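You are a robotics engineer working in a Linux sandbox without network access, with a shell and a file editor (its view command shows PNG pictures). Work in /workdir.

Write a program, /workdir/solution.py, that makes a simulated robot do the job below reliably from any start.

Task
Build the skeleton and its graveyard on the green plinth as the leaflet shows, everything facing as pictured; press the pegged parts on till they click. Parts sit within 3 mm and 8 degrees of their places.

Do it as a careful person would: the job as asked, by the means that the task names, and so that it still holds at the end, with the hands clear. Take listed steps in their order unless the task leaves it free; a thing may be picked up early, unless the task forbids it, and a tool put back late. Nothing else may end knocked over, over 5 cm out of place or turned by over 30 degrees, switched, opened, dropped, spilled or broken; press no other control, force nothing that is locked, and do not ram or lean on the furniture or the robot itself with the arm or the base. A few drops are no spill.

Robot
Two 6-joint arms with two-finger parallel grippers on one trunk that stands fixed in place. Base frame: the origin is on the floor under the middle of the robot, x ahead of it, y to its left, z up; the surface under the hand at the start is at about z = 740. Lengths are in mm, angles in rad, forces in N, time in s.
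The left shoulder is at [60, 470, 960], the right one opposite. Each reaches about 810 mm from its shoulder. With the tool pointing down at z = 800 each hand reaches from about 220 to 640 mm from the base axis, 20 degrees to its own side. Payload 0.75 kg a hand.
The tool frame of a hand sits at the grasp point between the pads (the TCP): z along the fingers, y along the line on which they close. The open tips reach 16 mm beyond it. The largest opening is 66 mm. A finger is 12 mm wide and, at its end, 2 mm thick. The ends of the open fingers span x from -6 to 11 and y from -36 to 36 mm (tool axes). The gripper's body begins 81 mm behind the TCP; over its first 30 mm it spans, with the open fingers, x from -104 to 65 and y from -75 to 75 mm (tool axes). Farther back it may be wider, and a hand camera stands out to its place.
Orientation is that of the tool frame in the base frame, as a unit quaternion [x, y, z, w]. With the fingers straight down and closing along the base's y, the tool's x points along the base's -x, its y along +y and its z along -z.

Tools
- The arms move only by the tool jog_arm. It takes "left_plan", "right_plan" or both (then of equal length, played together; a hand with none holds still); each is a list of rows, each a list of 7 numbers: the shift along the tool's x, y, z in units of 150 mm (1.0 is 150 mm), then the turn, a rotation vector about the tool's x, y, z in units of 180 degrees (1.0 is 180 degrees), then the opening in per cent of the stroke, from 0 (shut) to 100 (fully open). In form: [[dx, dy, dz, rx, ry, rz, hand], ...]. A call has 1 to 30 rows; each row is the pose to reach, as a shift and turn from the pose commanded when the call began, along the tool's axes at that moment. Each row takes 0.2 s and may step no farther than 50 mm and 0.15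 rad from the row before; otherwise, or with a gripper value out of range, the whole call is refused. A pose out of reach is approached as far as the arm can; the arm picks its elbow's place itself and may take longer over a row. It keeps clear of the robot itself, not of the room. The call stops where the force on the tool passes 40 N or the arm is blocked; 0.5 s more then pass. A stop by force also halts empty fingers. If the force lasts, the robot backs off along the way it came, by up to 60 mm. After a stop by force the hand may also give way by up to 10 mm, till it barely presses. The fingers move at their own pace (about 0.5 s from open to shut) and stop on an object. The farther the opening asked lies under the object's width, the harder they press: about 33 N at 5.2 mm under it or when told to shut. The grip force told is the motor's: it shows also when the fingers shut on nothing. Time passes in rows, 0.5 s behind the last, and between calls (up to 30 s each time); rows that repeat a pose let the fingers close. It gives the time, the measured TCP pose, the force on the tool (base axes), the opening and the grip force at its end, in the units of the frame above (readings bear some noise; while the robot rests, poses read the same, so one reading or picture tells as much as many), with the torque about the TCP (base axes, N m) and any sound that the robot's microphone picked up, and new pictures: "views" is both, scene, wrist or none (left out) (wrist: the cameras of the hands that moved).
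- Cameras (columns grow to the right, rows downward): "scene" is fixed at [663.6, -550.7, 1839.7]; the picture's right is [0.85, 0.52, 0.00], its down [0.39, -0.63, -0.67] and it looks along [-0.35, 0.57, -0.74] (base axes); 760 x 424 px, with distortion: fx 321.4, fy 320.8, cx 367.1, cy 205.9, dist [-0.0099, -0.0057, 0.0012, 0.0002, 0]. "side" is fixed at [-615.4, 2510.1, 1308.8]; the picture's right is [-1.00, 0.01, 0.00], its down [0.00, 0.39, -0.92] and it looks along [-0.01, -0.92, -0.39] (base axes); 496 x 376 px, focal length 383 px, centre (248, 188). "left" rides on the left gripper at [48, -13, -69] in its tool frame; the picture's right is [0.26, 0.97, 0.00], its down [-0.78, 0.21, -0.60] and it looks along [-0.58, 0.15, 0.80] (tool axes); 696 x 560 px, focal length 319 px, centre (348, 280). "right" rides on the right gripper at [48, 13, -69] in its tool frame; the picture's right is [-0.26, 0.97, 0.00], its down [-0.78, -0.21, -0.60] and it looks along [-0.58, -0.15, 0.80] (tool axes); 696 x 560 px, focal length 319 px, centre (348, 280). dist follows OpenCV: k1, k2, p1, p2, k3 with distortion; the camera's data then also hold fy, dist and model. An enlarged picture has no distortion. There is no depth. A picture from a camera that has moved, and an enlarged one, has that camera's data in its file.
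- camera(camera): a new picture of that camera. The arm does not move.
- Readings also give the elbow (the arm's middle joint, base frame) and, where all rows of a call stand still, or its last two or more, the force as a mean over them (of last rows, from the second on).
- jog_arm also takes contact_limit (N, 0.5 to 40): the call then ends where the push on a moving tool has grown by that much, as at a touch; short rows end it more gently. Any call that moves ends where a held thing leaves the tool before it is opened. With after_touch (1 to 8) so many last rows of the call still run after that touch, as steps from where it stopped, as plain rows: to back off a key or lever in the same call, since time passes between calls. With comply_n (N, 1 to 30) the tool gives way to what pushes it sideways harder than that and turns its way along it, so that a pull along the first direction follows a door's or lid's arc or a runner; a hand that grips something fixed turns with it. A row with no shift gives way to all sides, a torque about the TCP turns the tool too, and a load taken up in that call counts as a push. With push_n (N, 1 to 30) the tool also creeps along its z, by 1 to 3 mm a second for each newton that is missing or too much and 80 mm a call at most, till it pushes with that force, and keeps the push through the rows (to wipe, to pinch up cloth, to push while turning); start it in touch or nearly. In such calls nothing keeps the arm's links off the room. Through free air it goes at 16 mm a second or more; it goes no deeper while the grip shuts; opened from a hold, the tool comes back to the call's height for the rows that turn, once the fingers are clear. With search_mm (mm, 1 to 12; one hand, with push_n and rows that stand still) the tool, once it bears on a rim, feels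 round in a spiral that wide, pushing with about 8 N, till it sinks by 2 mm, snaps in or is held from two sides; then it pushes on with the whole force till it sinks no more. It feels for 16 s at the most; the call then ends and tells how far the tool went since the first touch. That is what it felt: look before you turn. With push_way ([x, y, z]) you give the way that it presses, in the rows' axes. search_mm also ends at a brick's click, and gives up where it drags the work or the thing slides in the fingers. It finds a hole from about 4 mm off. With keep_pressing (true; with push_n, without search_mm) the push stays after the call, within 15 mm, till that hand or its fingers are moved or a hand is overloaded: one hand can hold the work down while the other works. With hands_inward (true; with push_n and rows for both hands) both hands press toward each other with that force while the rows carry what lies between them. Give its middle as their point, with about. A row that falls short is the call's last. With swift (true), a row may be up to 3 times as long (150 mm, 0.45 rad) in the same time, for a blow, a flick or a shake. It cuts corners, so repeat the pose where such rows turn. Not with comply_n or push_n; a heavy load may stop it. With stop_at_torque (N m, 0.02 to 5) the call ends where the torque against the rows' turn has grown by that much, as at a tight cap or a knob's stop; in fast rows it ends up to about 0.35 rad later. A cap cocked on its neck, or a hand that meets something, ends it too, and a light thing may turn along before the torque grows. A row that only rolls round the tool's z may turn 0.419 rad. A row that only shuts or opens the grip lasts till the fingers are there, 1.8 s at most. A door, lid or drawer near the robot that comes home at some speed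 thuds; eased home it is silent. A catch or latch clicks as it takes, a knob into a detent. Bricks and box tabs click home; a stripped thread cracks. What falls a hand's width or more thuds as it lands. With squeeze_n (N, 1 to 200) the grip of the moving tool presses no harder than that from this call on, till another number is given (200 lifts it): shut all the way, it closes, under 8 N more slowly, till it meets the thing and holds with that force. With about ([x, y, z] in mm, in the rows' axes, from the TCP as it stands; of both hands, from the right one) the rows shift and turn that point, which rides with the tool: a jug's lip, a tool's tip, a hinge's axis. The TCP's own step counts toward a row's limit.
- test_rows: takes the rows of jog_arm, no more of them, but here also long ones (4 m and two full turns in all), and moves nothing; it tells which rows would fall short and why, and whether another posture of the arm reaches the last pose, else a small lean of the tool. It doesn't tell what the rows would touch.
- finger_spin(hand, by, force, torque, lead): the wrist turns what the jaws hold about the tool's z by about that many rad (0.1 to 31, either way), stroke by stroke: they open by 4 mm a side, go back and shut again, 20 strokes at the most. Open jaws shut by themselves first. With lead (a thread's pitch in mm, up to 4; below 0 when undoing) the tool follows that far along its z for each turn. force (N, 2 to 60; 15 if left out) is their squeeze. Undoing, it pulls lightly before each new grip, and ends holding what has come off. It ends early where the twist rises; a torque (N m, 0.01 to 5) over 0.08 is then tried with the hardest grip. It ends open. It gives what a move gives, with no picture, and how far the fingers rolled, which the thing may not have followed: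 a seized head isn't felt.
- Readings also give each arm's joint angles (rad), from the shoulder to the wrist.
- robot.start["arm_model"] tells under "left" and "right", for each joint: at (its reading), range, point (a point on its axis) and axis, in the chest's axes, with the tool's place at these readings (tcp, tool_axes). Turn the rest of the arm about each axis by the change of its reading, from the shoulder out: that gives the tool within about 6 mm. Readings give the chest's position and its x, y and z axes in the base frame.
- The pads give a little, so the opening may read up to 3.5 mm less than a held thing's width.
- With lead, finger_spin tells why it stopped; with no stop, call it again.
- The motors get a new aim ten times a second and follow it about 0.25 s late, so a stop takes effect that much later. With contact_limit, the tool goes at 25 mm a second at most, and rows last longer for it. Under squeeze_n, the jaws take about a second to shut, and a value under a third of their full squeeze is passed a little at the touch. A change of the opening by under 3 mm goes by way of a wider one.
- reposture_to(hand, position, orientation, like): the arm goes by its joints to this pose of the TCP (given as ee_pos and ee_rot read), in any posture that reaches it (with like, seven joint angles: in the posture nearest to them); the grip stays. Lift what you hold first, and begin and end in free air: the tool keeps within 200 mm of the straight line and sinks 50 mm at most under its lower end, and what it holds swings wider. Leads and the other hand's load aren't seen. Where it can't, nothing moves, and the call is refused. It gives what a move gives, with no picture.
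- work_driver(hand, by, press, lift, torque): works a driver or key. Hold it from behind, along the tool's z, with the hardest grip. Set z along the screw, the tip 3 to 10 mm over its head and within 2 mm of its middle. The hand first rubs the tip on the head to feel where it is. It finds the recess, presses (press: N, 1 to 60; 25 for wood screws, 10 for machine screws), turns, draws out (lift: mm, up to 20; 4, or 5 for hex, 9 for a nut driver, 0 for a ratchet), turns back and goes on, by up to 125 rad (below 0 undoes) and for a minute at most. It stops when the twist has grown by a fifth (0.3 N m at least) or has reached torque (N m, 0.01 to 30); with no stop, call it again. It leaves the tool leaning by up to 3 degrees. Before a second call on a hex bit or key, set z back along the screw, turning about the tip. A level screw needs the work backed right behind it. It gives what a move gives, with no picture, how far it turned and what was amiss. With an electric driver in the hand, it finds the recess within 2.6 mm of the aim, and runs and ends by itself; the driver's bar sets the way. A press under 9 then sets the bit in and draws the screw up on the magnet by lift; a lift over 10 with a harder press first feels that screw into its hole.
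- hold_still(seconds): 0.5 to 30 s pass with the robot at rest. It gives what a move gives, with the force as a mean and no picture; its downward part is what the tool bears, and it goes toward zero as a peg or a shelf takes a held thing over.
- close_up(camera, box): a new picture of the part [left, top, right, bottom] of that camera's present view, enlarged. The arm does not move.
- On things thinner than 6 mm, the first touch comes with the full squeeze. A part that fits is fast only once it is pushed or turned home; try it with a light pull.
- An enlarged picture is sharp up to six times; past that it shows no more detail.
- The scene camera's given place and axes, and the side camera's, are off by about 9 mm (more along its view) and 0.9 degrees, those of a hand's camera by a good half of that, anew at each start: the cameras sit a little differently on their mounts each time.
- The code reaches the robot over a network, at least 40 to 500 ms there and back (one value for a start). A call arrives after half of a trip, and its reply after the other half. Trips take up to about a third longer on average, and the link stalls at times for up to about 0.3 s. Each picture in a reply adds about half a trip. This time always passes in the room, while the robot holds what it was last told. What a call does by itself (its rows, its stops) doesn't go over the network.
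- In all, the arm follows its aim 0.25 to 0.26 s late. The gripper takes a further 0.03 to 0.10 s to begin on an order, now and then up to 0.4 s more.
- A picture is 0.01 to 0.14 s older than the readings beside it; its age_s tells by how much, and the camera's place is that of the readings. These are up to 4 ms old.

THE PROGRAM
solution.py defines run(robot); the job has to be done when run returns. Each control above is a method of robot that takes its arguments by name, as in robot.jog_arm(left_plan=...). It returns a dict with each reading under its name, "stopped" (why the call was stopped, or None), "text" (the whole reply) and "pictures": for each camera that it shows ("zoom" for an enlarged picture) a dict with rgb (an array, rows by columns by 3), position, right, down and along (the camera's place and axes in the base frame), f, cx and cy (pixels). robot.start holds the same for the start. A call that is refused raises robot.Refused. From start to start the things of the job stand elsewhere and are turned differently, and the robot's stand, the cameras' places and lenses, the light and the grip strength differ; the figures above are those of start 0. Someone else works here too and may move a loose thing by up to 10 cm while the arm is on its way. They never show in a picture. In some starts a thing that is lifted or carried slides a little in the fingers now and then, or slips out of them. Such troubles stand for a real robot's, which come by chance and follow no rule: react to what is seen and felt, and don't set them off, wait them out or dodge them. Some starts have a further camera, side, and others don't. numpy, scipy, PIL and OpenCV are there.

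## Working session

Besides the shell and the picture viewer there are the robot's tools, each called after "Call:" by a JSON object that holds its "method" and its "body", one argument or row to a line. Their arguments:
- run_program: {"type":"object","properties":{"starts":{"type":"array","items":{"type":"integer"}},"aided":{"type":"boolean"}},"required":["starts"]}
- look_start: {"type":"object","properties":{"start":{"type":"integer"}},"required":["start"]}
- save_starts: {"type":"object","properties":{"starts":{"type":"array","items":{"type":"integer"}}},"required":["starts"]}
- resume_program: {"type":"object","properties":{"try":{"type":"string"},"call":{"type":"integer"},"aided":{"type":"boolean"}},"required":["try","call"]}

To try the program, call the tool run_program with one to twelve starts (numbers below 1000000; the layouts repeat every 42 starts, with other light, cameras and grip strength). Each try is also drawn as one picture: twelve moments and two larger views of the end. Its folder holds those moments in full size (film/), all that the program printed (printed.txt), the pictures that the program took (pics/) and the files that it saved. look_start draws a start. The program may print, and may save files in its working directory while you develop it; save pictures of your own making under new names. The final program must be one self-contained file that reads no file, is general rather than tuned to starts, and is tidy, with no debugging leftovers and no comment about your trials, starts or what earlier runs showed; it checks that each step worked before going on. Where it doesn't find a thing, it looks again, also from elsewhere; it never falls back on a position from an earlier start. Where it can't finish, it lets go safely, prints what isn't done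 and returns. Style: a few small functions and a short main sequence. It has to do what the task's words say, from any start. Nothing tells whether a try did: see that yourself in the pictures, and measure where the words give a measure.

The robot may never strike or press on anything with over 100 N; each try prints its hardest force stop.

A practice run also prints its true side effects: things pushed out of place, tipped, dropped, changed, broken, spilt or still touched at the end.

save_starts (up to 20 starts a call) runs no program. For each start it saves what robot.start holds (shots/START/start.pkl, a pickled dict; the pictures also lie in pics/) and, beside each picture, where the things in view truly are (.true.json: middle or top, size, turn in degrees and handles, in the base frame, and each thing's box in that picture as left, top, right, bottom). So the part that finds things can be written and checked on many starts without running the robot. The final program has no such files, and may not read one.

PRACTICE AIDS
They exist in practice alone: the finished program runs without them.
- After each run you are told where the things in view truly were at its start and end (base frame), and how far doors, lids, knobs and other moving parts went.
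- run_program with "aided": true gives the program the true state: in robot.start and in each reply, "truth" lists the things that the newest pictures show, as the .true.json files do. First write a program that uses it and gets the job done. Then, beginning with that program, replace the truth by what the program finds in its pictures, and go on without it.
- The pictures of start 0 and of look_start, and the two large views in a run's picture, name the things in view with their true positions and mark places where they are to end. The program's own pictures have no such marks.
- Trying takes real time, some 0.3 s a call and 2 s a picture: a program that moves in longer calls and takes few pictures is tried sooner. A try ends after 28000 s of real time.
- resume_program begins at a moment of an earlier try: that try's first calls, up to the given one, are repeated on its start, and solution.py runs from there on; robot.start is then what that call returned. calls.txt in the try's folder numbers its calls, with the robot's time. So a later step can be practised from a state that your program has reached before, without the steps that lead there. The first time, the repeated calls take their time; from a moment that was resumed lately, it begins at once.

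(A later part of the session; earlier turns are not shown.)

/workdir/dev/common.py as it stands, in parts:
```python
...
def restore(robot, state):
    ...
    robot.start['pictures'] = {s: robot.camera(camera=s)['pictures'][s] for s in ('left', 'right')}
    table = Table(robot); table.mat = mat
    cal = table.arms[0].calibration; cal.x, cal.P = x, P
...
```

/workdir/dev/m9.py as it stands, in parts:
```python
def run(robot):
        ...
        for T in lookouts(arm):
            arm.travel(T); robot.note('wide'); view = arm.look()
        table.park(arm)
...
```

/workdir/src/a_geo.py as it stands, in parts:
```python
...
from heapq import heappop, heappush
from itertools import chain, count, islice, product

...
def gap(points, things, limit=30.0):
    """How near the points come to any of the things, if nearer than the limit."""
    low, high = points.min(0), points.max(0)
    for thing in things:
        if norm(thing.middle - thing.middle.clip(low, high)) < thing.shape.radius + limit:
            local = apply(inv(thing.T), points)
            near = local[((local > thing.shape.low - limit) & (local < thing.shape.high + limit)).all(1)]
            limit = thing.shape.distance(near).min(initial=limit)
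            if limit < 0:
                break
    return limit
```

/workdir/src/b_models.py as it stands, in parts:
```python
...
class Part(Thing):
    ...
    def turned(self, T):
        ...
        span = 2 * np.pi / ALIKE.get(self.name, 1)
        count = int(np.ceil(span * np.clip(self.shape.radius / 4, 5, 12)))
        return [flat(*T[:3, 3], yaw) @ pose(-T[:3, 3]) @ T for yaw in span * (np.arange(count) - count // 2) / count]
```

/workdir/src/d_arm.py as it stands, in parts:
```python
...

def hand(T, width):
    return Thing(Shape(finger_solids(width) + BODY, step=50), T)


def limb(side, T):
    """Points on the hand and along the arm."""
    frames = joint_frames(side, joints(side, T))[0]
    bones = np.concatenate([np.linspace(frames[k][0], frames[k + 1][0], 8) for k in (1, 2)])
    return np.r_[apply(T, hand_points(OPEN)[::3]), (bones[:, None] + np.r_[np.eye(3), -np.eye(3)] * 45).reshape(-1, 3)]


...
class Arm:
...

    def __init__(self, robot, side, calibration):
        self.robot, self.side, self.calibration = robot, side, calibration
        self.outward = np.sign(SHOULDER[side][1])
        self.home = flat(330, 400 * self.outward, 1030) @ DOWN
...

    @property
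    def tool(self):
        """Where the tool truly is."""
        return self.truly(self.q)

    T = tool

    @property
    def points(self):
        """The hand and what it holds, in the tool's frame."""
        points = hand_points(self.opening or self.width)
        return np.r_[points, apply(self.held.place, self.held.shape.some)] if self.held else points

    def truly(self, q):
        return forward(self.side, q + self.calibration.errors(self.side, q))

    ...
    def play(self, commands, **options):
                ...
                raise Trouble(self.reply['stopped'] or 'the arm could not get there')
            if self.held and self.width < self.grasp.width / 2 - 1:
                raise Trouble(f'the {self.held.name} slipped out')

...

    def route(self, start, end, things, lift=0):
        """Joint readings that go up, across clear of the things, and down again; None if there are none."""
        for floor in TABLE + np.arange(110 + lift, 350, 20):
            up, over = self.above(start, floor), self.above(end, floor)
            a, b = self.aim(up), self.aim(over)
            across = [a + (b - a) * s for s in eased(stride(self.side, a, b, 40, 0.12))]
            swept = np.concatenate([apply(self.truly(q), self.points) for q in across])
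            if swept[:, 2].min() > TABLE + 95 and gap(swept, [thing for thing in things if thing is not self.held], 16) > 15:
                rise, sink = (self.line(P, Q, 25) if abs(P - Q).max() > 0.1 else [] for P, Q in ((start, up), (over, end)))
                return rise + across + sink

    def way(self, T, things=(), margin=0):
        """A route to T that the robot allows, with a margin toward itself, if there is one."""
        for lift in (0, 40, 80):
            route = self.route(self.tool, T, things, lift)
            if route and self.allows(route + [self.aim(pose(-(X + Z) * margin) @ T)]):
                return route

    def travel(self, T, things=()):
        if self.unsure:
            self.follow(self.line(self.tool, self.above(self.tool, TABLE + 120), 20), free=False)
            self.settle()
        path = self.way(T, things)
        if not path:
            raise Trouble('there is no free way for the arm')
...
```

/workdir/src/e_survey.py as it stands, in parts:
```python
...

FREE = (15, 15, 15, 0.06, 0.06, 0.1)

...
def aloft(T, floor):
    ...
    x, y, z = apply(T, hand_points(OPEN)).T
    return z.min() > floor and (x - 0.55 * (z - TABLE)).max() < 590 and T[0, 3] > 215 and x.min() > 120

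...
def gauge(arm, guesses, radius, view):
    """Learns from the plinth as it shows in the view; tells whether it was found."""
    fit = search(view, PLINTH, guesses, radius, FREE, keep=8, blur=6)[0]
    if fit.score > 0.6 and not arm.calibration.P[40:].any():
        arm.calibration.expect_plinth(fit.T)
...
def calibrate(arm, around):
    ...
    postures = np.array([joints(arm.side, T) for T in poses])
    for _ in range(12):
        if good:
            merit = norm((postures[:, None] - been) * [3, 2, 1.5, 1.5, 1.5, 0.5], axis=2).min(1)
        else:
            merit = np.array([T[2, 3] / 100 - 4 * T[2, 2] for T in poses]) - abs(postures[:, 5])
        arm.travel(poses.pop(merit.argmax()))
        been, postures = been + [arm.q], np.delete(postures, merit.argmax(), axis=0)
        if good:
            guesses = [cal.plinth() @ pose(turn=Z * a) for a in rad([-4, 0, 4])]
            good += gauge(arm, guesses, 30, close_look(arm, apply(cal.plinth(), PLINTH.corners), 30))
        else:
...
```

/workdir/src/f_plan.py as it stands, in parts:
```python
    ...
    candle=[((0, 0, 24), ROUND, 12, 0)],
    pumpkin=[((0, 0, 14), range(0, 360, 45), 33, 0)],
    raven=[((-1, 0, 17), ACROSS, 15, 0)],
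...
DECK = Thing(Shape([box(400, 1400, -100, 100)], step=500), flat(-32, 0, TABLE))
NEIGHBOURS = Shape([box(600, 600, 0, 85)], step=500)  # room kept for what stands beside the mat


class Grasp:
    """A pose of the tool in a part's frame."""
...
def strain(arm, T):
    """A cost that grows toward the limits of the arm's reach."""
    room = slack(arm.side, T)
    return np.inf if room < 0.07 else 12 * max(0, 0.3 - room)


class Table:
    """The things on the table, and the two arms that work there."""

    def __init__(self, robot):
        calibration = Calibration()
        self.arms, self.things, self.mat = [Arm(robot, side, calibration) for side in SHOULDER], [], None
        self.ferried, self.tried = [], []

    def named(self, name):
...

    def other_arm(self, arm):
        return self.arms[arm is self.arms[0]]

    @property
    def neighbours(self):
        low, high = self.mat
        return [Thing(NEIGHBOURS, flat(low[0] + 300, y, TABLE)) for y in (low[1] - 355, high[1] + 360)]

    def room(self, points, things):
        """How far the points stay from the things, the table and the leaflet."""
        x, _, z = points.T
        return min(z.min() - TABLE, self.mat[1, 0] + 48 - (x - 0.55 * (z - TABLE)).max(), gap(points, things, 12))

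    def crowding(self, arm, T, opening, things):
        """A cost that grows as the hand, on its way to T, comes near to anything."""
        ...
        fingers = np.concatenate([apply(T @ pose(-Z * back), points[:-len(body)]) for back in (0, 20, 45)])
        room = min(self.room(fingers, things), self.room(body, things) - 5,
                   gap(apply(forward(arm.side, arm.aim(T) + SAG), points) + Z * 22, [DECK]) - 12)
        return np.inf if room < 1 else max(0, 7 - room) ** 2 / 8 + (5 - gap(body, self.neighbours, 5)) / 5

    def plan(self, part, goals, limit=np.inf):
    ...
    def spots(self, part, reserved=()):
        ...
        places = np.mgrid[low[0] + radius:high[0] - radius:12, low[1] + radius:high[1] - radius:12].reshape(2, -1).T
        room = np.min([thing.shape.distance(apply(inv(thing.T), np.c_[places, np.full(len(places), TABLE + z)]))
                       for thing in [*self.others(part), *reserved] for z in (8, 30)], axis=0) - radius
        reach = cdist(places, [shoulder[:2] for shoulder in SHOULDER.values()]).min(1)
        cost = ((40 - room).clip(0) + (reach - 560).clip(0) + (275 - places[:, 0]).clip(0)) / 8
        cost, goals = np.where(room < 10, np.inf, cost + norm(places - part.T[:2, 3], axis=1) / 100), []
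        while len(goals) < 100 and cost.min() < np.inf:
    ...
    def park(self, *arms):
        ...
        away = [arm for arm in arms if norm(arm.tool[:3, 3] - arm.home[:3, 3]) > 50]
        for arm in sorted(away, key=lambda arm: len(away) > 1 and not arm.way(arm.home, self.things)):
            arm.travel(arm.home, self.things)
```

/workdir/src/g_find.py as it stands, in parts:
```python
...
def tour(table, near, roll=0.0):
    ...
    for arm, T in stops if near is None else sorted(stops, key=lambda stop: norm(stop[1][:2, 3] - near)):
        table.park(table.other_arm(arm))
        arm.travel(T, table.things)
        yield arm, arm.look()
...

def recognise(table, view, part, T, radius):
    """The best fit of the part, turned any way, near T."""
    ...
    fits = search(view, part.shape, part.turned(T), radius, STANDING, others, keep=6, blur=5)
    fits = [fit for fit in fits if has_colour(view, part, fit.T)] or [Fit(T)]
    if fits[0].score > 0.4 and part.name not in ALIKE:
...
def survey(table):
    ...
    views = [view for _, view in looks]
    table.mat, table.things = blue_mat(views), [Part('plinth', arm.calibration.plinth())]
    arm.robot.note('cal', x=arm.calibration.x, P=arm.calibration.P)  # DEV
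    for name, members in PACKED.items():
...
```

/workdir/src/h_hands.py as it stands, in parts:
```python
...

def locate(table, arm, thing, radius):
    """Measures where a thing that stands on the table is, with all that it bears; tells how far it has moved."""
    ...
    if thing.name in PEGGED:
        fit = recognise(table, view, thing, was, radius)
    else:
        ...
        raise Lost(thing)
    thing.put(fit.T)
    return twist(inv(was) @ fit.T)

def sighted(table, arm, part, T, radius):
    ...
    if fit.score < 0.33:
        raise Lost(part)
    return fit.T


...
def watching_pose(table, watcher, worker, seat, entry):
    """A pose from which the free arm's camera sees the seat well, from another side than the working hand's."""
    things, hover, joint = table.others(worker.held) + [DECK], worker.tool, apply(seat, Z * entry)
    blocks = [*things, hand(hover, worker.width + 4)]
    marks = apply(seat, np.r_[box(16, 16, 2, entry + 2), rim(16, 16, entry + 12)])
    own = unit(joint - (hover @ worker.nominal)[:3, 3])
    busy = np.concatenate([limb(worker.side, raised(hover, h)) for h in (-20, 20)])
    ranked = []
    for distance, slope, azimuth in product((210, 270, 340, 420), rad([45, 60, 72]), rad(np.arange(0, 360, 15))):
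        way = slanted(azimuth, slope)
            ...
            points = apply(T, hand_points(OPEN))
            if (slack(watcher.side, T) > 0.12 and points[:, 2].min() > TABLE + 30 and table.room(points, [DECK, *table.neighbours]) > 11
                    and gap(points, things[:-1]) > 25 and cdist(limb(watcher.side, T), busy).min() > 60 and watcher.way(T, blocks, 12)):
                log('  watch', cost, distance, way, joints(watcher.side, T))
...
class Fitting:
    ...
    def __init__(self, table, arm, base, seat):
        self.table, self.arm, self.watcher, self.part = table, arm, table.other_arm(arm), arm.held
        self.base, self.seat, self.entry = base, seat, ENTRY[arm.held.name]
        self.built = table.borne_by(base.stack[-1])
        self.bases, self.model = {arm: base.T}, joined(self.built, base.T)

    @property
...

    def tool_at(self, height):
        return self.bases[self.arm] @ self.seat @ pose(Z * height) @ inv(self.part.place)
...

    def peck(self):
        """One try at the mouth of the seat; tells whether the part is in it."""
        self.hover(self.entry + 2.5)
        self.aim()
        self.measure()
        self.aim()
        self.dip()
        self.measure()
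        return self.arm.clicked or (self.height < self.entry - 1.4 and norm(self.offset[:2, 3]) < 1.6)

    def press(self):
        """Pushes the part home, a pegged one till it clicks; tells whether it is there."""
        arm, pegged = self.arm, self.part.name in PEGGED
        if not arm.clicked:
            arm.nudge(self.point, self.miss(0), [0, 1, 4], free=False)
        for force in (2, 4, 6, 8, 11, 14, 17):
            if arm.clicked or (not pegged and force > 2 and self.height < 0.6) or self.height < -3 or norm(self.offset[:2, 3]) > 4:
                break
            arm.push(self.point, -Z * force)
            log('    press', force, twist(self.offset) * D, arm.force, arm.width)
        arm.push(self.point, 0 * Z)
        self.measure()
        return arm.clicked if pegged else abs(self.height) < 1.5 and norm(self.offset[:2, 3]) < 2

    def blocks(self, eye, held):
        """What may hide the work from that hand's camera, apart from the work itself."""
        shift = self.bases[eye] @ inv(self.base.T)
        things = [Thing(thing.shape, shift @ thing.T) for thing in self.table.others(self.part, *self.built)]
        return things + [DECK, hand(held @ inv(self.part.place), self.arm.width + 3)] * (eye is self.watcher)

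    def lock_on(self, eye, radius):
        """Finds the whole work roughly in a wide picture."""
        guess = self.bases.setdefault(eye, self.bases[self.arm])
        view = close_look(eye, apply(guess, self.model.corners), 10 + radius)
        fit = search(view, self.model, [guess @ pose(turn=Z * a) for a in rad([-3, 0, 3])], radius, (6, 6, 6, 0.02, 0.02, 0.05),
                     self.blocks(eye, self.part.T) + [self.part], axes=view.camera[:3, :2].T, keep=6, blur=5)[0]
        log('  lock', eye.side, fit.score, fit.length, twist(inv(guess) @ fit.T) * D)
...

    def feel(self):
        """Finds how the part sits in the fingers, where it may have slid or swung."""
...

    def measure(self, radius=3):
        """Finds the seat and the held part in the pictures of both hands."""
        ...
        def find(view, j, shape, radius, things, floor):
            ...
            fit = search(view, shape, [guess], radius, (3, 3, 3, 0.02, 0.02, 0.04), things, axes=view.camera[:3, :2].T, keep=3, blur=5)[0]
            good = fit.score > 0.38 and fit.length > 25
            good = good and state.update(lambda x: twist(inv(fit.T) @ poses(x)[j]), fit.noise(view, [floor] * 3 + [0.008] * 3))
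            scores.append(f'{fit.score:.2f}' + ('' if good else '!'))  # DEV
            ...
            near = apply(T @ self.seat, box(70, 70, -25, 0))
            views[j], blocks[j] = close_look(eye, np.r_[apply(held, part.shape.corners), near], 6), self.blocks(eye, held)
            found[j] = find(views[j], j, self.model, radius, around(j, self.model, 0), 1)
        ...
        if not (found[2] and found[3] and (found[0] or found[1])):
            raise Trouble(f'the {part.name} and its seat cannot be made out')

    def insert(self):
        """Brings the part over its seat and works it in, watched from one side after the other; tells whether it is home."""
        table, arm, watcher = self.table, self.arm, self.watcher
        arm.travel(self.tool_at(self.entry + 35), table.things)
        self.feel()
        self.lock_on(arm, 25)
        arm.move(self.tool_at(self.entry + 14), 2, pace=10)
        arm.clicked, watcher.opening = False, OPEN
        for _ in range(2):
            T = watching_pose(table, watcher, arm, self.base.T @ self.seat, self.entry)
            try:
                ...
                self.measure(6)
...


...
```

```bash
cd /workdir; cp -r src old/src2; python - <<'E'
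import re
def sub(f,a,b,n=1):
    s=open('src/'+f).read(); assert s.count(a)>=1,(f,a); assert n==0 or s.count(a)==n,(f,a,s.count(a)); open('src/'+f,'w').write(s.replace(a,b))
sub('a_geo.py','chain, count, islice, product','chain, count, product')
sub('b_models.py',"""        count = int(np.ceil(span * np.clip(self.shape.radius / 4, 5, 12)))""","""        count = int(np.ceil(span * np.clip(self.shape.radius / 4, 5, 12))) if span > 1 else 1""")
# ---- arm
sub('d_arm.py','''def hand(T, width):
    return Thing(Shape(finger_solids(width) + BODY, step=50), T)


def limb(side, T):
    """Points on the hand and along the arm."""
    frames = joint_frames(side, joints(side, T))[0]
    bones = np.concatenate([np.linspace(frames[k][0], frames[k + 1][0], 8) for k in (1, 2)])
    return np.r_[apply(T, hand_points(OPEN)[::3]), (bones[:, None] + np.r_[np.eye(3), -np.eye(3)] * 45).reshape(-1, 3)]
''','''def hand(T, width):
    return Thing(Shape(finger_solids(width) + BODY, step=50), T)


def links(side, T):
    """Points round the upper arm, and round the forearm, at this tool pose."""
    frames = joint_frames(side, joints(side, T))[0]
    return [(np.linspace(frames[k][0], frames[k + 1][0], 8)[:, None] + box(64, 64, -32, 32)).reshape(-1, 3) for k in (1, 2)]
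''')
sub('d_arm.py','''    def __init__(self, robot, side, calibration):
        self.robot, self.side, self.calibration = robot, side, calibration
''','''    def __init__(self, robot, side, table):
        self.robot, self.side, self.table, self.calibration = robot, side, table, table.calibration
''')
sub('d_arm.py','''    def truly(self, q):
''','''    @property
    def other(self):
        return self.table.arms[self is self.table.arms[0]]

    def limb(self, T):
        """Points on the arm, the hand and its load at this tool pose."""
        return np.concatenate([apply(T, self.points), *links(self.side, T)])

    def body(self, T):
        """The arm and the hand at this tool pose, as things."""
        return [hand(T, (self.opening or self.width) + 4), Thing(Shape(links(self.side, T), step=200), np.eye(4))]

    def truly(self, q):
''')
sub('d_arm.py','''    def route(self, start, end, things, lift=0):
        """Joint readings that go up, across clear of the things, and down again; None if there are none."""
        for floor in TABLE + np.arange(110 + lift, 350, 20):
            up, over = self.above(start, floor), self.above(end, floor)
            a, b = self.aim(up), self.aim(over)
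            across = [a + (b - a) * s for s in eased(stride(self.side, a, b, 40, 0.12))]
            swept = np.concatenate([apply(self.truly(q), self.points) for q in across])
            if swept[:, 2].min() > TABLE + 95 and gap(swept, [thing for thing in things if thing is not self.held], 16) > 15:
                rise, sink = (self.line(P, Q, 25) if abs(P - Q).max() > 0.1 else [] for P, Q in ((start, up), (over, end)))
                return rise + across + sink

    def way(self, T, things=(), margin=0):
        """A route to T that the robot allows, with a margin toward itself, if there is one."""
        for lift in (0, 40, 80):
            route = self.route(self.tool, T, things, lift)
            if route and self.allows(route + [self.aim(pose(-(X + Z) * margin) @ T)]):
                return route

    def travel(self, T, things=()):
        if self.unsure:
            self.follow(self.line(self.tool, self.above(self.tool, TABLE + 120), 20), free=False)
            self.settle()
        path = self.way(T, things)
''','''    def routes(self, T):
        """Joint readings that go up, across clear of all things, and down to T, clear of the other arm; the lowest first."""
        start, things, other = self.tool, self.table.others(self.held) + self.table.leaflets, self.other.body(self.other.tool)
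        berth = min(25, gap(self.limb(start), other) - 3, gap(self.limb(T), other) - 3)
        for floor in TABLE + np.arange(110, 350, 20):
            up, over = self.above(start, floor), self.above(T, floor)
            a, b = self.aim(up), self.aim(over)
            across = [a + (b - a) * s for s in eased(stride(self.side, a, b, 40, 0.12))]
            swept = np.concatenate([apply(self.truly(q), self.points) for q in across])
            if swept[:, 2].min() > TABLE + 95 and gap(swept, things, 16) > 15:
                rise, sink = (self.line(P, Q, 25) if abs(P - Q).max() > 0.1 else [] for P, Q in ((start, up), (over, T)))
                if gap(np.concatenate([self.limb(self.truly(q)) for q in rise + across + sink]), other) > max(5, berth):
                    yield rise + across + sink

    def way(self, T, margin=0):
        """A route to T that the robot allows, with a margin toward itself, if there is one."""
        end = self.aim(pose(-(X + Z) * margin) @ T)
        return next((route for route in islice(self.routes(T), 0, 5, 2) if self.allows(route + [end])), None)

    def travel(self, T):
        if self.unsure:
            self.follow(self.line(self.tool, self.above(self.tool, TABLE + 120), 20), free=False)
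            self.settle()
        path = self.way(T)
''')
sub('a_geo.py','chain, count, product','chain, count, islice, product')
# ---- survey
sub('e_survey.py',".max() < 590 and",".max() < 555 and")
sub('e_survey.py','''    for _ in range(12):
        if good:
            merit''','''    while good < 7 and len(been) < 16:
        if good:
            merit''')
sub('e_survey.py','''        if good:
            guesses = [cal.plinth() @ pose(turn=Z * a) for a in rad([-4, 0, 4])]
            good += gauge(arm, guesses, 30, close_look(arm, apply(cal.plinth(), PLINTH.corners), 30))
        else:
            view = arm.look()
            good += gauge(arm, Part('plinth').turned(flat(*(green_patch(view)[1] or around), TABLE)), 45, view)
        if good == 7:
            return
    raise Trouble''','''        if good:
            guesses = [cal.plinth() @ pose(turn=Z * a) for a in rad([-4, 0, 4])]
            good += gauge(arm, guesses, 30, close_look(arm, apply(cal.plinth(), PLINTH.corners), 30))
        else:
            view = arm.look()
            good += gauge(arm, Part('plinth').turned(flat(*(green_patch(view)[1] or around), TABLE)), 45, view)
    if good < 5:
        raise Trouble''')
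sub('e_survey.py','''    fit = search(view, PLINTH, guesses, radius, FREE, keep=8, blur=6)[0]
''','''    guesses = [pose(s * (T[:3, 3] - view.camera[:3, 3])) @ T for T in guesses for s in (0, -0.06, 0.06, -0.12, 0.12)]
    fit = search(view, PLINTH, guesses, radius, FREE, keep=12, blur=6)[0]
''')
# ---- plan
sub('f_plan.py',"""    pumpkin=[((0, 0, 14), range(0, 360, 45), 33, 0)],""","""    pumpkin=[((0, 0, 14), range(0, 360, 45), 33, 0)],""")
sub('f_plan.py',"""NEIGHBOURS = Shape([box(600, 600, 0, 85)], step=500)  # room kept for what stands beside the mat
""","""NEIGHBOURS = Shape([box(600, 600, 0, 85)], step=500)  # room kept for what stands beside the mat
LEAFLETS = Shape([np.r_[rim(500, width, -100, (195 + back, 0)), rim(225, width, 400, (332 + back, 0))]  # and for what leans behind it
                  for width, back in ((640, 8), (2000, 46))], step=500)
""")
sub('f_plan.py','''        calibration = Calibration()
        self.arms, self.things, self.mat = [Arm(robot, side, calibration) for side in SHOULDER], [], None
        self.ferried, self.tried = [], []
''','''        self.calibration, self.mat, self.leaflets, self.neighbours = Calibration(), None, [], []
        self.arms, self.things, self.ferried, self.tried = [Arm(robot, side, self) for side in SHOULDER], [], [], []

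    def lay_out(self, mat):
        low, high = self.mat = mat
        self.leaflets = [Thing(LEAFLETS, flat(high[0], (low[1] + high[1]) / 2, TABLE))]
        self.neighbours = [Thing(NEIGHBOURS, flat(low[0] + 300, y, TABLE)) for y in (low[1] - 355, high[1] + 360)]
''')
sub('f_plan.py','''    def other_arm(self, arm):
        return self.arms[arm is self.arms[0]]

    @property
    def neighbours(self):
        low, high = self.mat
        return [Thing(NEIGHBOURS, flat(low[0] + 300, y, TABLE)) for y in (low[1] - 355, high[1] + 360)]

    def room(self, points, things):
        """How far the points stay from the things, the table and the leaflet."""
        x, _, z = points.T
        return min(z.min() - TABLE, self.mat[1, 0] + 48 - (x - 0.55 * (z - TABLE)).max(), gap(points, things, 12))

''','')
sub('f_plan.py','''        room = min(self.room(fingers, things), self.room(body, things) - 5,
                   gap(apply(forward(arm.side, arm.aim(T) + SAG), points) + Z * 22, [DECK]) - 12)
        return np.inf if room < 1 else max(0, 7 - room) ** 2 / 8 + (5 - gap(body, self.neighbours, 5)) / 5
''','''        least = min(room(fingers, things), room(body, things) - 5,
                    gap(apply(forward(arm.side, arm.aim(T) + SAG), points) + Z * 22, [DECK]) - 12)
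        risk = 10 - gap(body, self.neighbours, 5) - gap(np.r_[fingers, body], self.leaflets, 5)
        return np.inf if least < 1 else max(0, 7 - least) ** 2 / 8 + risk / 4
''')
sub('f_plan.py','''class Table:
''','''def room(points, things):
    """How far the points stay from the things and the table."""
    return min(points[:, 2].min() - TABLE, gap(points, things, 12))


class Table:
''')
sub('f_plan.py','''        room = slack(arm.side, T)
'''.strip('\n').replace('        ','    ',1)+'''
    return np.inf if room < 0.07 else 12 * max(0, 0.3 - room)''','''    left = slack(arm.side, T)
    return np.inf if left < 0.07 else 12 * max(0, 0.3 - left)''')
sub('f_plan.py','''        room = np.min([thing.shape.distance(apply(inv(thing.T), np.c_[places, np.full(len(places), TABLE + z)]))
                       for thing in [*self.others(part), *reserved] for z in (8, 30)], axis=0) - radius''','''        free = np.min([thing.shape.distance(apply(inv(thing.T), np.c_[places, np.full(len(places), TABLE + z)]))
                       for thing in [*self.others(part), *reserved] for z in (8, 30)], axis=0) - radius''')
sub('f_plan.py','((40 - room).clip(0)','((40 - free).clip(0)'); sub('f_plan.py','np.where(room < 10,','np.where(free < 10,')
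sub('f_plan.py','''not arm.way(arm.home, self.things)):
            arm.travel(arm.home, self.things)''','''not arm.way(arm.home)):
            arm.travel(arm.home)''')
# ---- find
sub('g_find.py','table.other_arm(arm)','arm.other',0)
sub('g_find.py','arm.travel(T, table.things)','arm.travel(T)')
sub('g_find.py','''    table.mat, table.things = blue_mat(views), [Part('plinth', arm.calibration.plinth())]
''','''    table.lay_out(blue_mat(views))
    table.things = [Part('plinth', table.calibration.plinth())]
''')
sub('g_find.py','''def recognise(table, view, part, T, radius):''','''def recognise(table, view, part, T, radius, by_colour=True):''')
sub('g_find.py','if has_colour(view, part, fit.T)] or','if not by_colour or has_colour(view, part, fit.T)] or')
# ---- hands
f='h_hands.py'
sub(f,'''def locate(table, arm, thing, radius):''','''def lowered(view, T, drop):
    """T moved along the line of sight, where a picture tells least, so that it sinks by about so much."""
    ray = 0.025 * (T[:3, 3] - view.camera[:3, 3])
    return pose(-drop * ray * ray[2] / (1 + ray[2] ** 2)) @ T


def locate(table, arm, thing, radius):''')
sub(f,'recognise(table, view, thing, was, radius)','recognise(table, view, thing, was, radius, by_colour=False)')
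sub(f,'''    thing.put(fit.T)
    return twist(inv(was) @ fit.T)''','''    thing.put(level(lowered(view, fit.T, fit.T[2, 3] - TABLE)))
    return twist(inv(was) @ thing.T)''')
sub(f,'''        raise Lost(part)
    return fit.T
''','''        raise Lost(part)
    return lowered(view, fit.T, fit.T[2, 3] - part.T[2, 3])
''')
sub(f,', table.things)',')',0)
sub(f,'''    things, hover, joint = table.others(worker.held) + [DECK], worker.tool, apply(seat, Z * entry)
    blocks = [*things, hand(hover, worker.width + 4)]
''','''    things, low, joint = table.others(worker.held), seat @ pose(Z * entry) @ inv(worker.held.place), apply(seat, Z * entry)
    blocks, busy = [*things, DECK, hand(low, worker.width + 4)], worker.body(raised(low, -entry)) + worker.body(raised(low, 35))
''')
sub(f,'''    own = unit(joint - (hover @ worker.nominal)[:3, 3])
    busy = np.concatenate([limb(worker.side, raised(hover, h)) for h in (-20, 20)])
    ranked = []
''','''    own, ranked = unit(joint - (low @ worker.nominal)[:3, 3]), []
''')
sub(f,'''            if (slack(watcher.side, T) > 0.12 and points[:, 2].min() > TABLE + 30 and table.room(points, [DECK, *table.neighbours]) > 11
                    and gap(points, things[:-1]) > 25 and cdist(limb(watcher.side, T), busy).min() > 60 and watcher.way(T, blocks, 12)):''','''            if (slack(watcher.side, T) > 0.12 and room(points - Z * 18, things) > 11 and gap(points, things) > 25
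                    and room(points, [DECK, *table.neighbours, *table.leaflets]) > 11
                    and gap(watcher.limb(T), busy, 41) > 40 and watcher.way(T, 12)):''')
sub(f,'table, arm, table.other_arm(arm), arm.held','table, arm, arm.other, arm.held')
sub(f,'''        self.bases, self.model = {arm: base.T}, joined(self.built, base.T)
''','''        self.bases, self.model, self.inside = {arm: base.T}, joined(self.built, base.T), False
''')
s=open('src/'+f).read()
a=s.index('    def peck(self):'); b=s.index('    def blocks(self, eye, held):')
s=s[:a]+'''    def peck(self):
        """One try at the mouth of the seat."""
        self.hover(self.entry + 2.5)
        self.aim()
        self.measure()
        self.aim()
        self.dip()
        self.inside = self.within(self.entry - 2.2, 3)
        self.measure()

    def press(self):
        """Pushes the part home, a pegged one till it clicks."""
        arm, pegged = self.arm, self.part.name in PEGGED
        if not arm.clicked:
            arm.nudge(self.point, self.miss(0), [0, 1, 4], free=False)
        for force in (2, 4, 6, 8, 11, 14, 17):
            if arm.clicked or (not pegged and force > 2 and self.height < 0.6) or self.height < -3 or norm(self.offset[:2, 3]) > 4:
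                break
            arm.push(self.point, -Z * force)
            log('    press', force, twist(self.offset) * D, arm.force, arm.width)
        arm.push(self.point, 0 * Z)

    def work_in(self):
        """Pecks and presses till the part is home; tells whether it is."""
        for _ in range(5):
            if self.inside:
                self.press()
                self.measure()
                if self.within(1.5, 2):
                    return True
            self.peck()

'''+s[b:]
a=s.index('    def feel(self):'); b=s.index('    def measure(self')
s=s[:a]+s[b:]
a=s.index('    def insert(self):')
s=s[:a]+'''    def insert(self):
        """Brings the part over its seat and works it in, watched from one side after the other; tells whether it is in."""
        arm, watcher = self.arm, self.watcher
        arm.travel(self.tool_at(self.entry + 35))
        self.lock_on(arm, 25)
        arm.move(self.tool_at(self.entry + 18), 2, pace=10)
        arm.clicked, watcher.opening = False, OPEN
        for _ in range(3):
            try:
                watcher.travel(watching_pose(self.table, watcher, arm, self.base.T @ self.seat, self.entry))
                self.lock_on(watcher, 25)
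                self.measure(6)
                if self.work_in():
                    return True
            except Trouble as trouble:
                log('  TROUBLE in insert:', trouble)
                if arm.emptied or (arm.unsure or watcher.unsure) and not self.inside:
                    raise
                if arm.clicked or arm.unsure or watcher.unsure:
                    return True
        if self.inside:
            arm.move(self.tool_at(2), pace=2, free=False)
            self.press()
        return self.inside

    def check(self, eye):
        """Whether that hand's camera finds the part, let go of, in its seat."""
        self.lock_on(eye, 6)
        T = self.bases[eye] @ self.seat
        view = close_look(eye, np.r_[apply(T, self.part.shape.corners), apply(T, box(70, 70, -25, 0))], 6)
        things = [Thing(thing.shape, self.bases[eye] @ inv(self.base.T) @ thing.T) for thing in self.built]
        hidden = self.blocks(eye, self.arm.tool)
        base = refine(view, self.base.shape, self.bases[eye], STANDING, hidden + [Thing(self.part.shape, T)])
        fit = search(view, self.part.shape, [base.T @ self.seat], 3, (3, 3, 3, 0.02, 0.02, 0.04), hidden + things, view.camera[:3, :2].T, 3, 5)[0]
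        off = twist(inv(base.T @ self.seat) @ fit.T)
        across = norm(np.cross(off[:3], unit(apply(inv(T), view.camera[:3, 3]))))
        log('  check', eye.side, base.score, fit.score, fit.length, across, off * D)
        self.arm.robot.note('placed', name=self.part.name, T=fit.T)  # DEV
        return fit.score > 0.33 and across < 2.5 and norm(off[3:5]) < rad(6)


def fit_in(table, arm, base, seat):
    """Puts the held part into its seat on the base."""
    part, plinth = arm.held, base.stack[-1]
    seats = [inv(base.T) @ T for T in part.alike(base.T @ seat)]
    fitting = Fitting(table, arm, base, min(seats, key=lambda T: norm(twist(inv(arm.goal) @ base.T @ T)[3:])))
    if not fitting.insert():
        raise Trouble(f'the {part.name} would not go in')
    part.put(seat, base)
    plinth.put(level(fitting.bases[arm] @ inv(base.T) @ plinth.T))
    let_go(arm)
    for eye in table.arms:  # DEV
        try:  # DEV
            if not fitting.check(eye): log('  CHECK FAILED')  # DEV
        except Trouble as trouble: log('  CHECK FAILED', trouble)  # DEV
'''
open('src/'+f,'w').write(s)
sub(f,'''    def tool_at(self, height):''','''    def within(self, height, aside):
        """Whether the part has clicked, or is so near to its seat."""
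        return self.arm.clicked or (-2.5 < self.height < height and norm(self.offset[:2, 3]) < aside)

    def tool_at(self, height):''')
sub(f,'''    def blocks(self, eye, held):''','''    def blocks(self, eye, tool):''')
sub(f,'hand(held @ inv(self.part.place), self.arm.width + 3)]','hand(tool, self.arm.width + 3)]')
sub(f,'self.blocks(eye, self.part.T) + [self.part]','self.blocks(eye, self.arm.tool) + [self.part]')
sub(f,'self.blocks(eye, held)','self.blocks(eye, held @ inv(part.place))')
sub(f,'''            good = fit.score > 0.38 and fit.length > 25
''','''            if j == 3 and fit.score < 0.5:
                swung = [poses(state.x + angle * np.eye(18)[10])[j] for angle in rad(np.arange(-30, 31, 6))]
                other = search(view, shape, swung, 12, (3, 3, 3, 0.05, 0.05, 0.05), things, axes=view.camera[:3, :2].T, keep=8, blur=5)[0]
                log('    swung', fit.score, other.score, twist(inv(guess) @ other.T) * D)
                if other.score > max(0.42, fit.score + 0.08):
                    fit, state.P[6:12, 6:12] = other, np.diag([8, 0.8, 8, 0.02, 0.3, 0.02]) ** 2
            good = fit.score > 0.33 and fit.length > 25
''')
sub(f,'''            raise Trouble(f'the {part.name} and its seat cannot be made out')
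''','''            raise Trouble(f'the {part.name} and its seat cannot be made out')
        self.inside = self.within(self.entry - 1.4, 1.6)
''')
sub('d_arm.py','''            if self.held and self.width < self.grasp.width / 2 - 1:
''','''            if self.emptied:
''')
sub('d_arm.py','''    @property
    def other(self):''','''    @property
    def emptied(self):
        """Whether the fingers have shut where there should be a part between them."""
        return self.held and self.width < self.grasp.width / 2 - 1

    @property
    def other(self):''')
sub('i_main.py','if arm.held and arm.width < arm.grasp.width / 2 - 1:','if arm.emptied:')
sub('i_main.py','except Trouble as error:','except (Trouble, table.arms[0].robot.Refused) as error:')
E
sed -i 's/table = Table(robot); table.mat = mat/table = Table(robot); table.lay_out(mat)/' dev/common.py
sed -i 's/Arm(Dummy(\(base\|Lg\[0\]\[2\]\)),s,cal)/Arm(Dummy(\1),s,type("T",(),dict(calibration=cal)))/' dev/lib.py dev/fits.py
dev/build.sh dev/m10.py; python dev/lint.py; grep -n "def locate" -A16 src/h_hands.py | head -0
cd dev; cat > t35.py <<'E'
from fits import *
import time
V=measures('/workdir/runs/034_start14')
for k in range(15,22):
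    v=V[k]; v.arm.calibration.x[:]=0; v.arm.calibration.x[14:17]=[11.6,-5.3,-8.1]; t0=time.time()
    g=Part('plinth').turned(flat(*(green_patch(v)[1] or (457,-106)),TABLE))
    g=[pose(s * (T[:3, 3] - v.camera[:3, 3])) @ T for T in g for s in (0, -0.06, 0.06, -0.12, 0.12)]
    f=search(v._v,PLINTH,g,45,FREE,keep=12,blur=6)[0]; print(k,round(f.score,2),twist(f.T)*D,round(time.time()-t0,1))
t=state_table('034_9'); p=t.named('pumpkin')[0]; t0=time.time(); t.plan(p,t.spots(p)); print(time.time()-t0)
E
python t35.py
```

```text
1729 solution.py
undefined set()
unused {'run', 'true_pose'}
15 0.62 [ 451.56  -69.15  730.17    5.85   -1.83 -109.65] 1.0
16 0.51 [ 471.56  -70.2   728.59    5.73   -2.16 -109.35] 0.9
17 0.74 [ 438.51  -77.84  726.03    8.84    1.74 -108.54] 1.0
18 0.71 [ 440.25  -48.36  705.12    6.99    3.15 -107.11] 1.0
19 0.65 [ 426.36  -61.79  708.3     4.35    1.54 -108.12] 1.0
20 0.78 [ 441.24  -75.86  730.55    8.96    1.14 -108.79] 1.1
21 0.67 [ 464.47  -80.2   736.5     8.22    1.62 -106.88] 0.9
  plan pumpkin right cost 14.64 tilt 0 w 33 from [ 590.44 -384.72] goal [ 530.12 -181.88    1.57]
0.6444880962371826
```

```bash
cd /workdir; python - <<'E'
def sub(f,a,b,n=1):
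    s=open('src/'+f).read(); assert s.count(a)>=1,(f,a); assert n==0 or s.count(a)==n,(f,a,s.count(a)); open('src/'+f,'w').write(s.replace(a,b))
sub('f_plan.py','risk = 10 - gap(body, self.neighbours, 5) - gap(np.r_[fingers, body], self.leaflets, 5)','risk = 15 - gap(body, self.neighbours, 5) - gap(body, self.leaflets, 5) - gap(fingers, self.leaflets, 5)')
sub('e_survey.py','FREE = (15, 15, 15, 0.06, 0.06, 0.1)','FREE = (15, 15, 15, 0.1, 0.1, 0.1)')
E
dev/build.sh dev/m10.py; cd dev; python t35.py | tail -9 | cut -c1-120
cat > t36.py <<'E'
from lib import *
import time
# dry run of planning, watching poses and parking for all steps
t=state_table(sys.argv[1],k=0)
for name,base,seat in STEPS:
    part=next(p for p in t.named(name) if p.stack[-1].name!='plinth'); base=t.named(base)[0]; t.tried.clear(); t0=time.time()
    for a in t.arms: a.q=a.aim(a.home); a.opening=OPEN
    import lib; old=lib.log; lib.log=lambda *a:0
    plan=t.plan(part,[(T,0) for T in part.alike(base.T@seat)])
    if not plan:
        part.put(t.plan(part,t.spots(part))[2]); plan=t.plan(part,[(T,0) for T in part.alike(base.T@seat)])
    arm,g,goal=plan; arm.held=part; arm.grasp=g; arm.opening=0; arm.width=g.width; part.put(inv(g.T),arm); arm.q=arm.aim(goal@pose(Z*(ENTRY[name]+18))@g.T)
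    out=[]
    for k in range(3):
        try: T=watching_pose(t,arm.other,arm,goal,ENTRY[name]); arm.other.q=arm.other.aim(T); out.append(t.tried[-1].round(1))
        except Trouble: out.append('none')
    arm.held=None; part.put(seat,base); arm.opening=g.width+8; arm.q=arm.aim(goal@g.T@pose(-Z*45))
    print(name,arm.side,g.tilt,*out,[bool(a.way(a.home)) for a in(arm,arm.other)],round(time.time()-t0,1))
E
python t36.py 034_12
```

```text
1729 solution.py
15 0.76 [ 452.44  -66.93  729.62    9.12    1.1  -107.77] 1.0
16 0.74 [ 467.95  -64.53  739.39    9.18    0.13 -107.67] 1.0
17 0.75 [ 438.43  -77.7   726.27    8.98    1.78 -108.49] 1.1
18 0.78 [ 440.55  -47.58  704.69    8.14    3.93 -107.04] 1.1
19 0.69 [ 426.87  -60.29  707.75    6.31    3.14 -108.  ] 1.1
20 0.78 [ 441.25  -75.83  730.59    9.02    1.13 -108.78] 1.2
21 0.73 [ 463.44  -79.33  738.73    9.14    2.18 -106.16] 1.0
  plan pumpkin right cost 22.57 tilt 5 w 33 from [ 590.44 -384.72] goal [ 530.12 -181.88    1.57]
0.7203097343444824
fence right 5 [-0.8 -0.5 -0.3] [ 0.2 -0.9 -0.3] [-0.5 -0.8 -0.3] [True, True] 1.8
fence right 0 [-0.2 -0.9 -0.3] [ 0.6 -0.6 -0.5] [ 0.7 -0.2 -0.7] [True, True] 1.8
cross right 0 [ 0.8 -0.2 -0.5] [-0.2 -0.9 -0.3] [ 0.8 -0.2 -0.5] [True, True] 5.4
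gravestone right 20 [ 0.9  0.  -0.5] [ 0.5 -0.8 -0.3] [ 0.7 -0.4 -0.5] [True, True] 2.3
candle right 0 [ 0.9  0.  -0.5] [ 0.6 -0.6 -0.5] [ 0.2 -0.8 -0.5] [True, True] 2.0
pumpkin right -10 [-0.  -0.9 -0.5] [ 0.4 -0.7 -0.5] [-0.4 -0.7 -0.5] [True, True] 1.9
raven right -20 [-0.  -1.  -0.3] [-0.  -0.7 -0.7] [-0.4 -0.7 -0.5] [True, True] 2.3
pelvis left 0 [ 1.   0.  -0.3] [ 0.2  0.8 -0.5] [-0.2  0.9 -0.3] [True, True] 5.4
leg left 10 [ 0.   1.  -0.3] [ 0.8  0.5 -0.3] [ 0.4  0.7 -0.5] [True, True] 1.9
leg left 0 [ 0.   1.  -0.3] [ 0.8  0.5 -0.3] [ 1.   0.  -0.3] [True, False] 3.4
backbone left 0 [ 1.   0.  -0.3] [ 0.8  0.5 -0.3] [ 0.   1.  -0.3] [True, True] 7.6
ribcage left -5 [ 0.   1.  -0.3] [-0.4  0.8 -0.5] [ 0.4  0.7 -0.5] [True, True] 7.5
arm left 20 [-0.7  0.7 -0.3] [-0.2  0.9 -0.3] [ 0.2  0.9 -0.3] [True, True] 3.2
arm left 20 [-0.7  0.7 -0.3] [-0.2  0.9 -0.3] [ 0.2  0.9 -0.3] [True, True] 3.0
skull right 10 [-0.2 -0.9 -0.3] [ 0.2 -0.9 -0.3] [ 0.9 -0.2 -0.3] [True, False] 4.3
hat left 10 [ 0.9  0.2 -0.3] [-0.2  0.9 -0.3] [-0.7  0.7 -0.3] [True, True] 7.3
```

```bash
cd /workdir/dev; cat > t31.py <<'E'
from lib import *
t=state_table("034_9")
p=t.named('pumpkin')[0]; a=t.arms[1]; th=t.others(p)
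res=[]
for g in grasps(p):
    T=p.T@g.T
    if strain(a,T)<9:
        points, body = hand_points(g.opening), apply(T, BODY_POINTS)
        fingers = np.concatenate([apply(T @ pose(-Z * back), points[:-len(body)]) for back in (0, 20, 45)])
        res.append((g.cost+strain(a,T)+t.crowding(a,T,g.opening,th),g.tilt,*T[:3,2],strain(a,T),room(fingers,th),room(body,th),gap(body,t.leaflets),gap(fingers,t.leaflets),gap(body,t.neighbours)))
print(np.array(sorted(res)[:5]).round(1))
E
python t31.py
```

```text
[[ 20.4   5.    0.1   0.   -1.    1.1   4.2  12.  -41.3 -19.6   6.3]
 [ 20.5  35.    0.5  -0.2  -0.8   1.8   3.   12.   -3.5 -35.9   7. ]
 [ 21.3  10.    0.2   0.1  -1.    0.6   3.9  12.  -33.8 -19.8  -4. ]
 [ 21.4  30.    0.5  -0.2  -0.9   1.4   3.1  12.  -11.1 -36.    5.1]
 [ 21.6 -35.    0.5  -0.2  -0.8   1.7   3.1   7.4  -5.6 -35.9   8. ]]
```

```bash
cd /workdir; python - <<'E'
def sub(f,a,b,n=1):
    s=open('src/'+f).read(); assert s.count(a)>=1,(f,a); assert n==0 or s.count(a)==n,(f,a,s.count(a)); open('src/'+f,'w').write(s.replace(a,b))
sub('f_plan.py','''risk = 15 - gap(body, self.neighbours, 5) - gap(body, self.leaflets, 5) - gap(fingers, self.leaflets, 5)
        return np.inf if least < 1 else max(0, 7 - least) ** 2 / 8 + risk / 4''','''risk = (5 - gap(body, self.neighbours + self.leaflets, 5)) / 3 + (5 - gap(fingers, self.leaflets, 5)) / 6
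        return np.inf if least < 1 else max(0, 7 - least) ** 2 / 8 + risk''')
sub('a_geo.py','''            limit = thing.shape.distance(near).min(initial=limit)
            if limit < 0:
                break
    return limit''','''            least = thing.shape.distance(near).min(initial=least)
    return least''')
sub('a_geo.py','''    low, high = points.min(0), points.max(0)
    for thing in things:
''','''    low, high, least = points.min(0), points.max(0), limit
    for thing in things:
''')
E
dev/build.sh dev/m10.py; cd dev; python t31.py | head -2
```

```text
1727 solution.py
[[ 17.8  35.    0.5  -0.2  -0.8   1.8   3.   12.   -3.5 -35.9   7. ]
 [ 18.7 -25.    0.4   0.2  -0.9   1.7   3.2  12.  -14.6 -20.1 -18.6]
```

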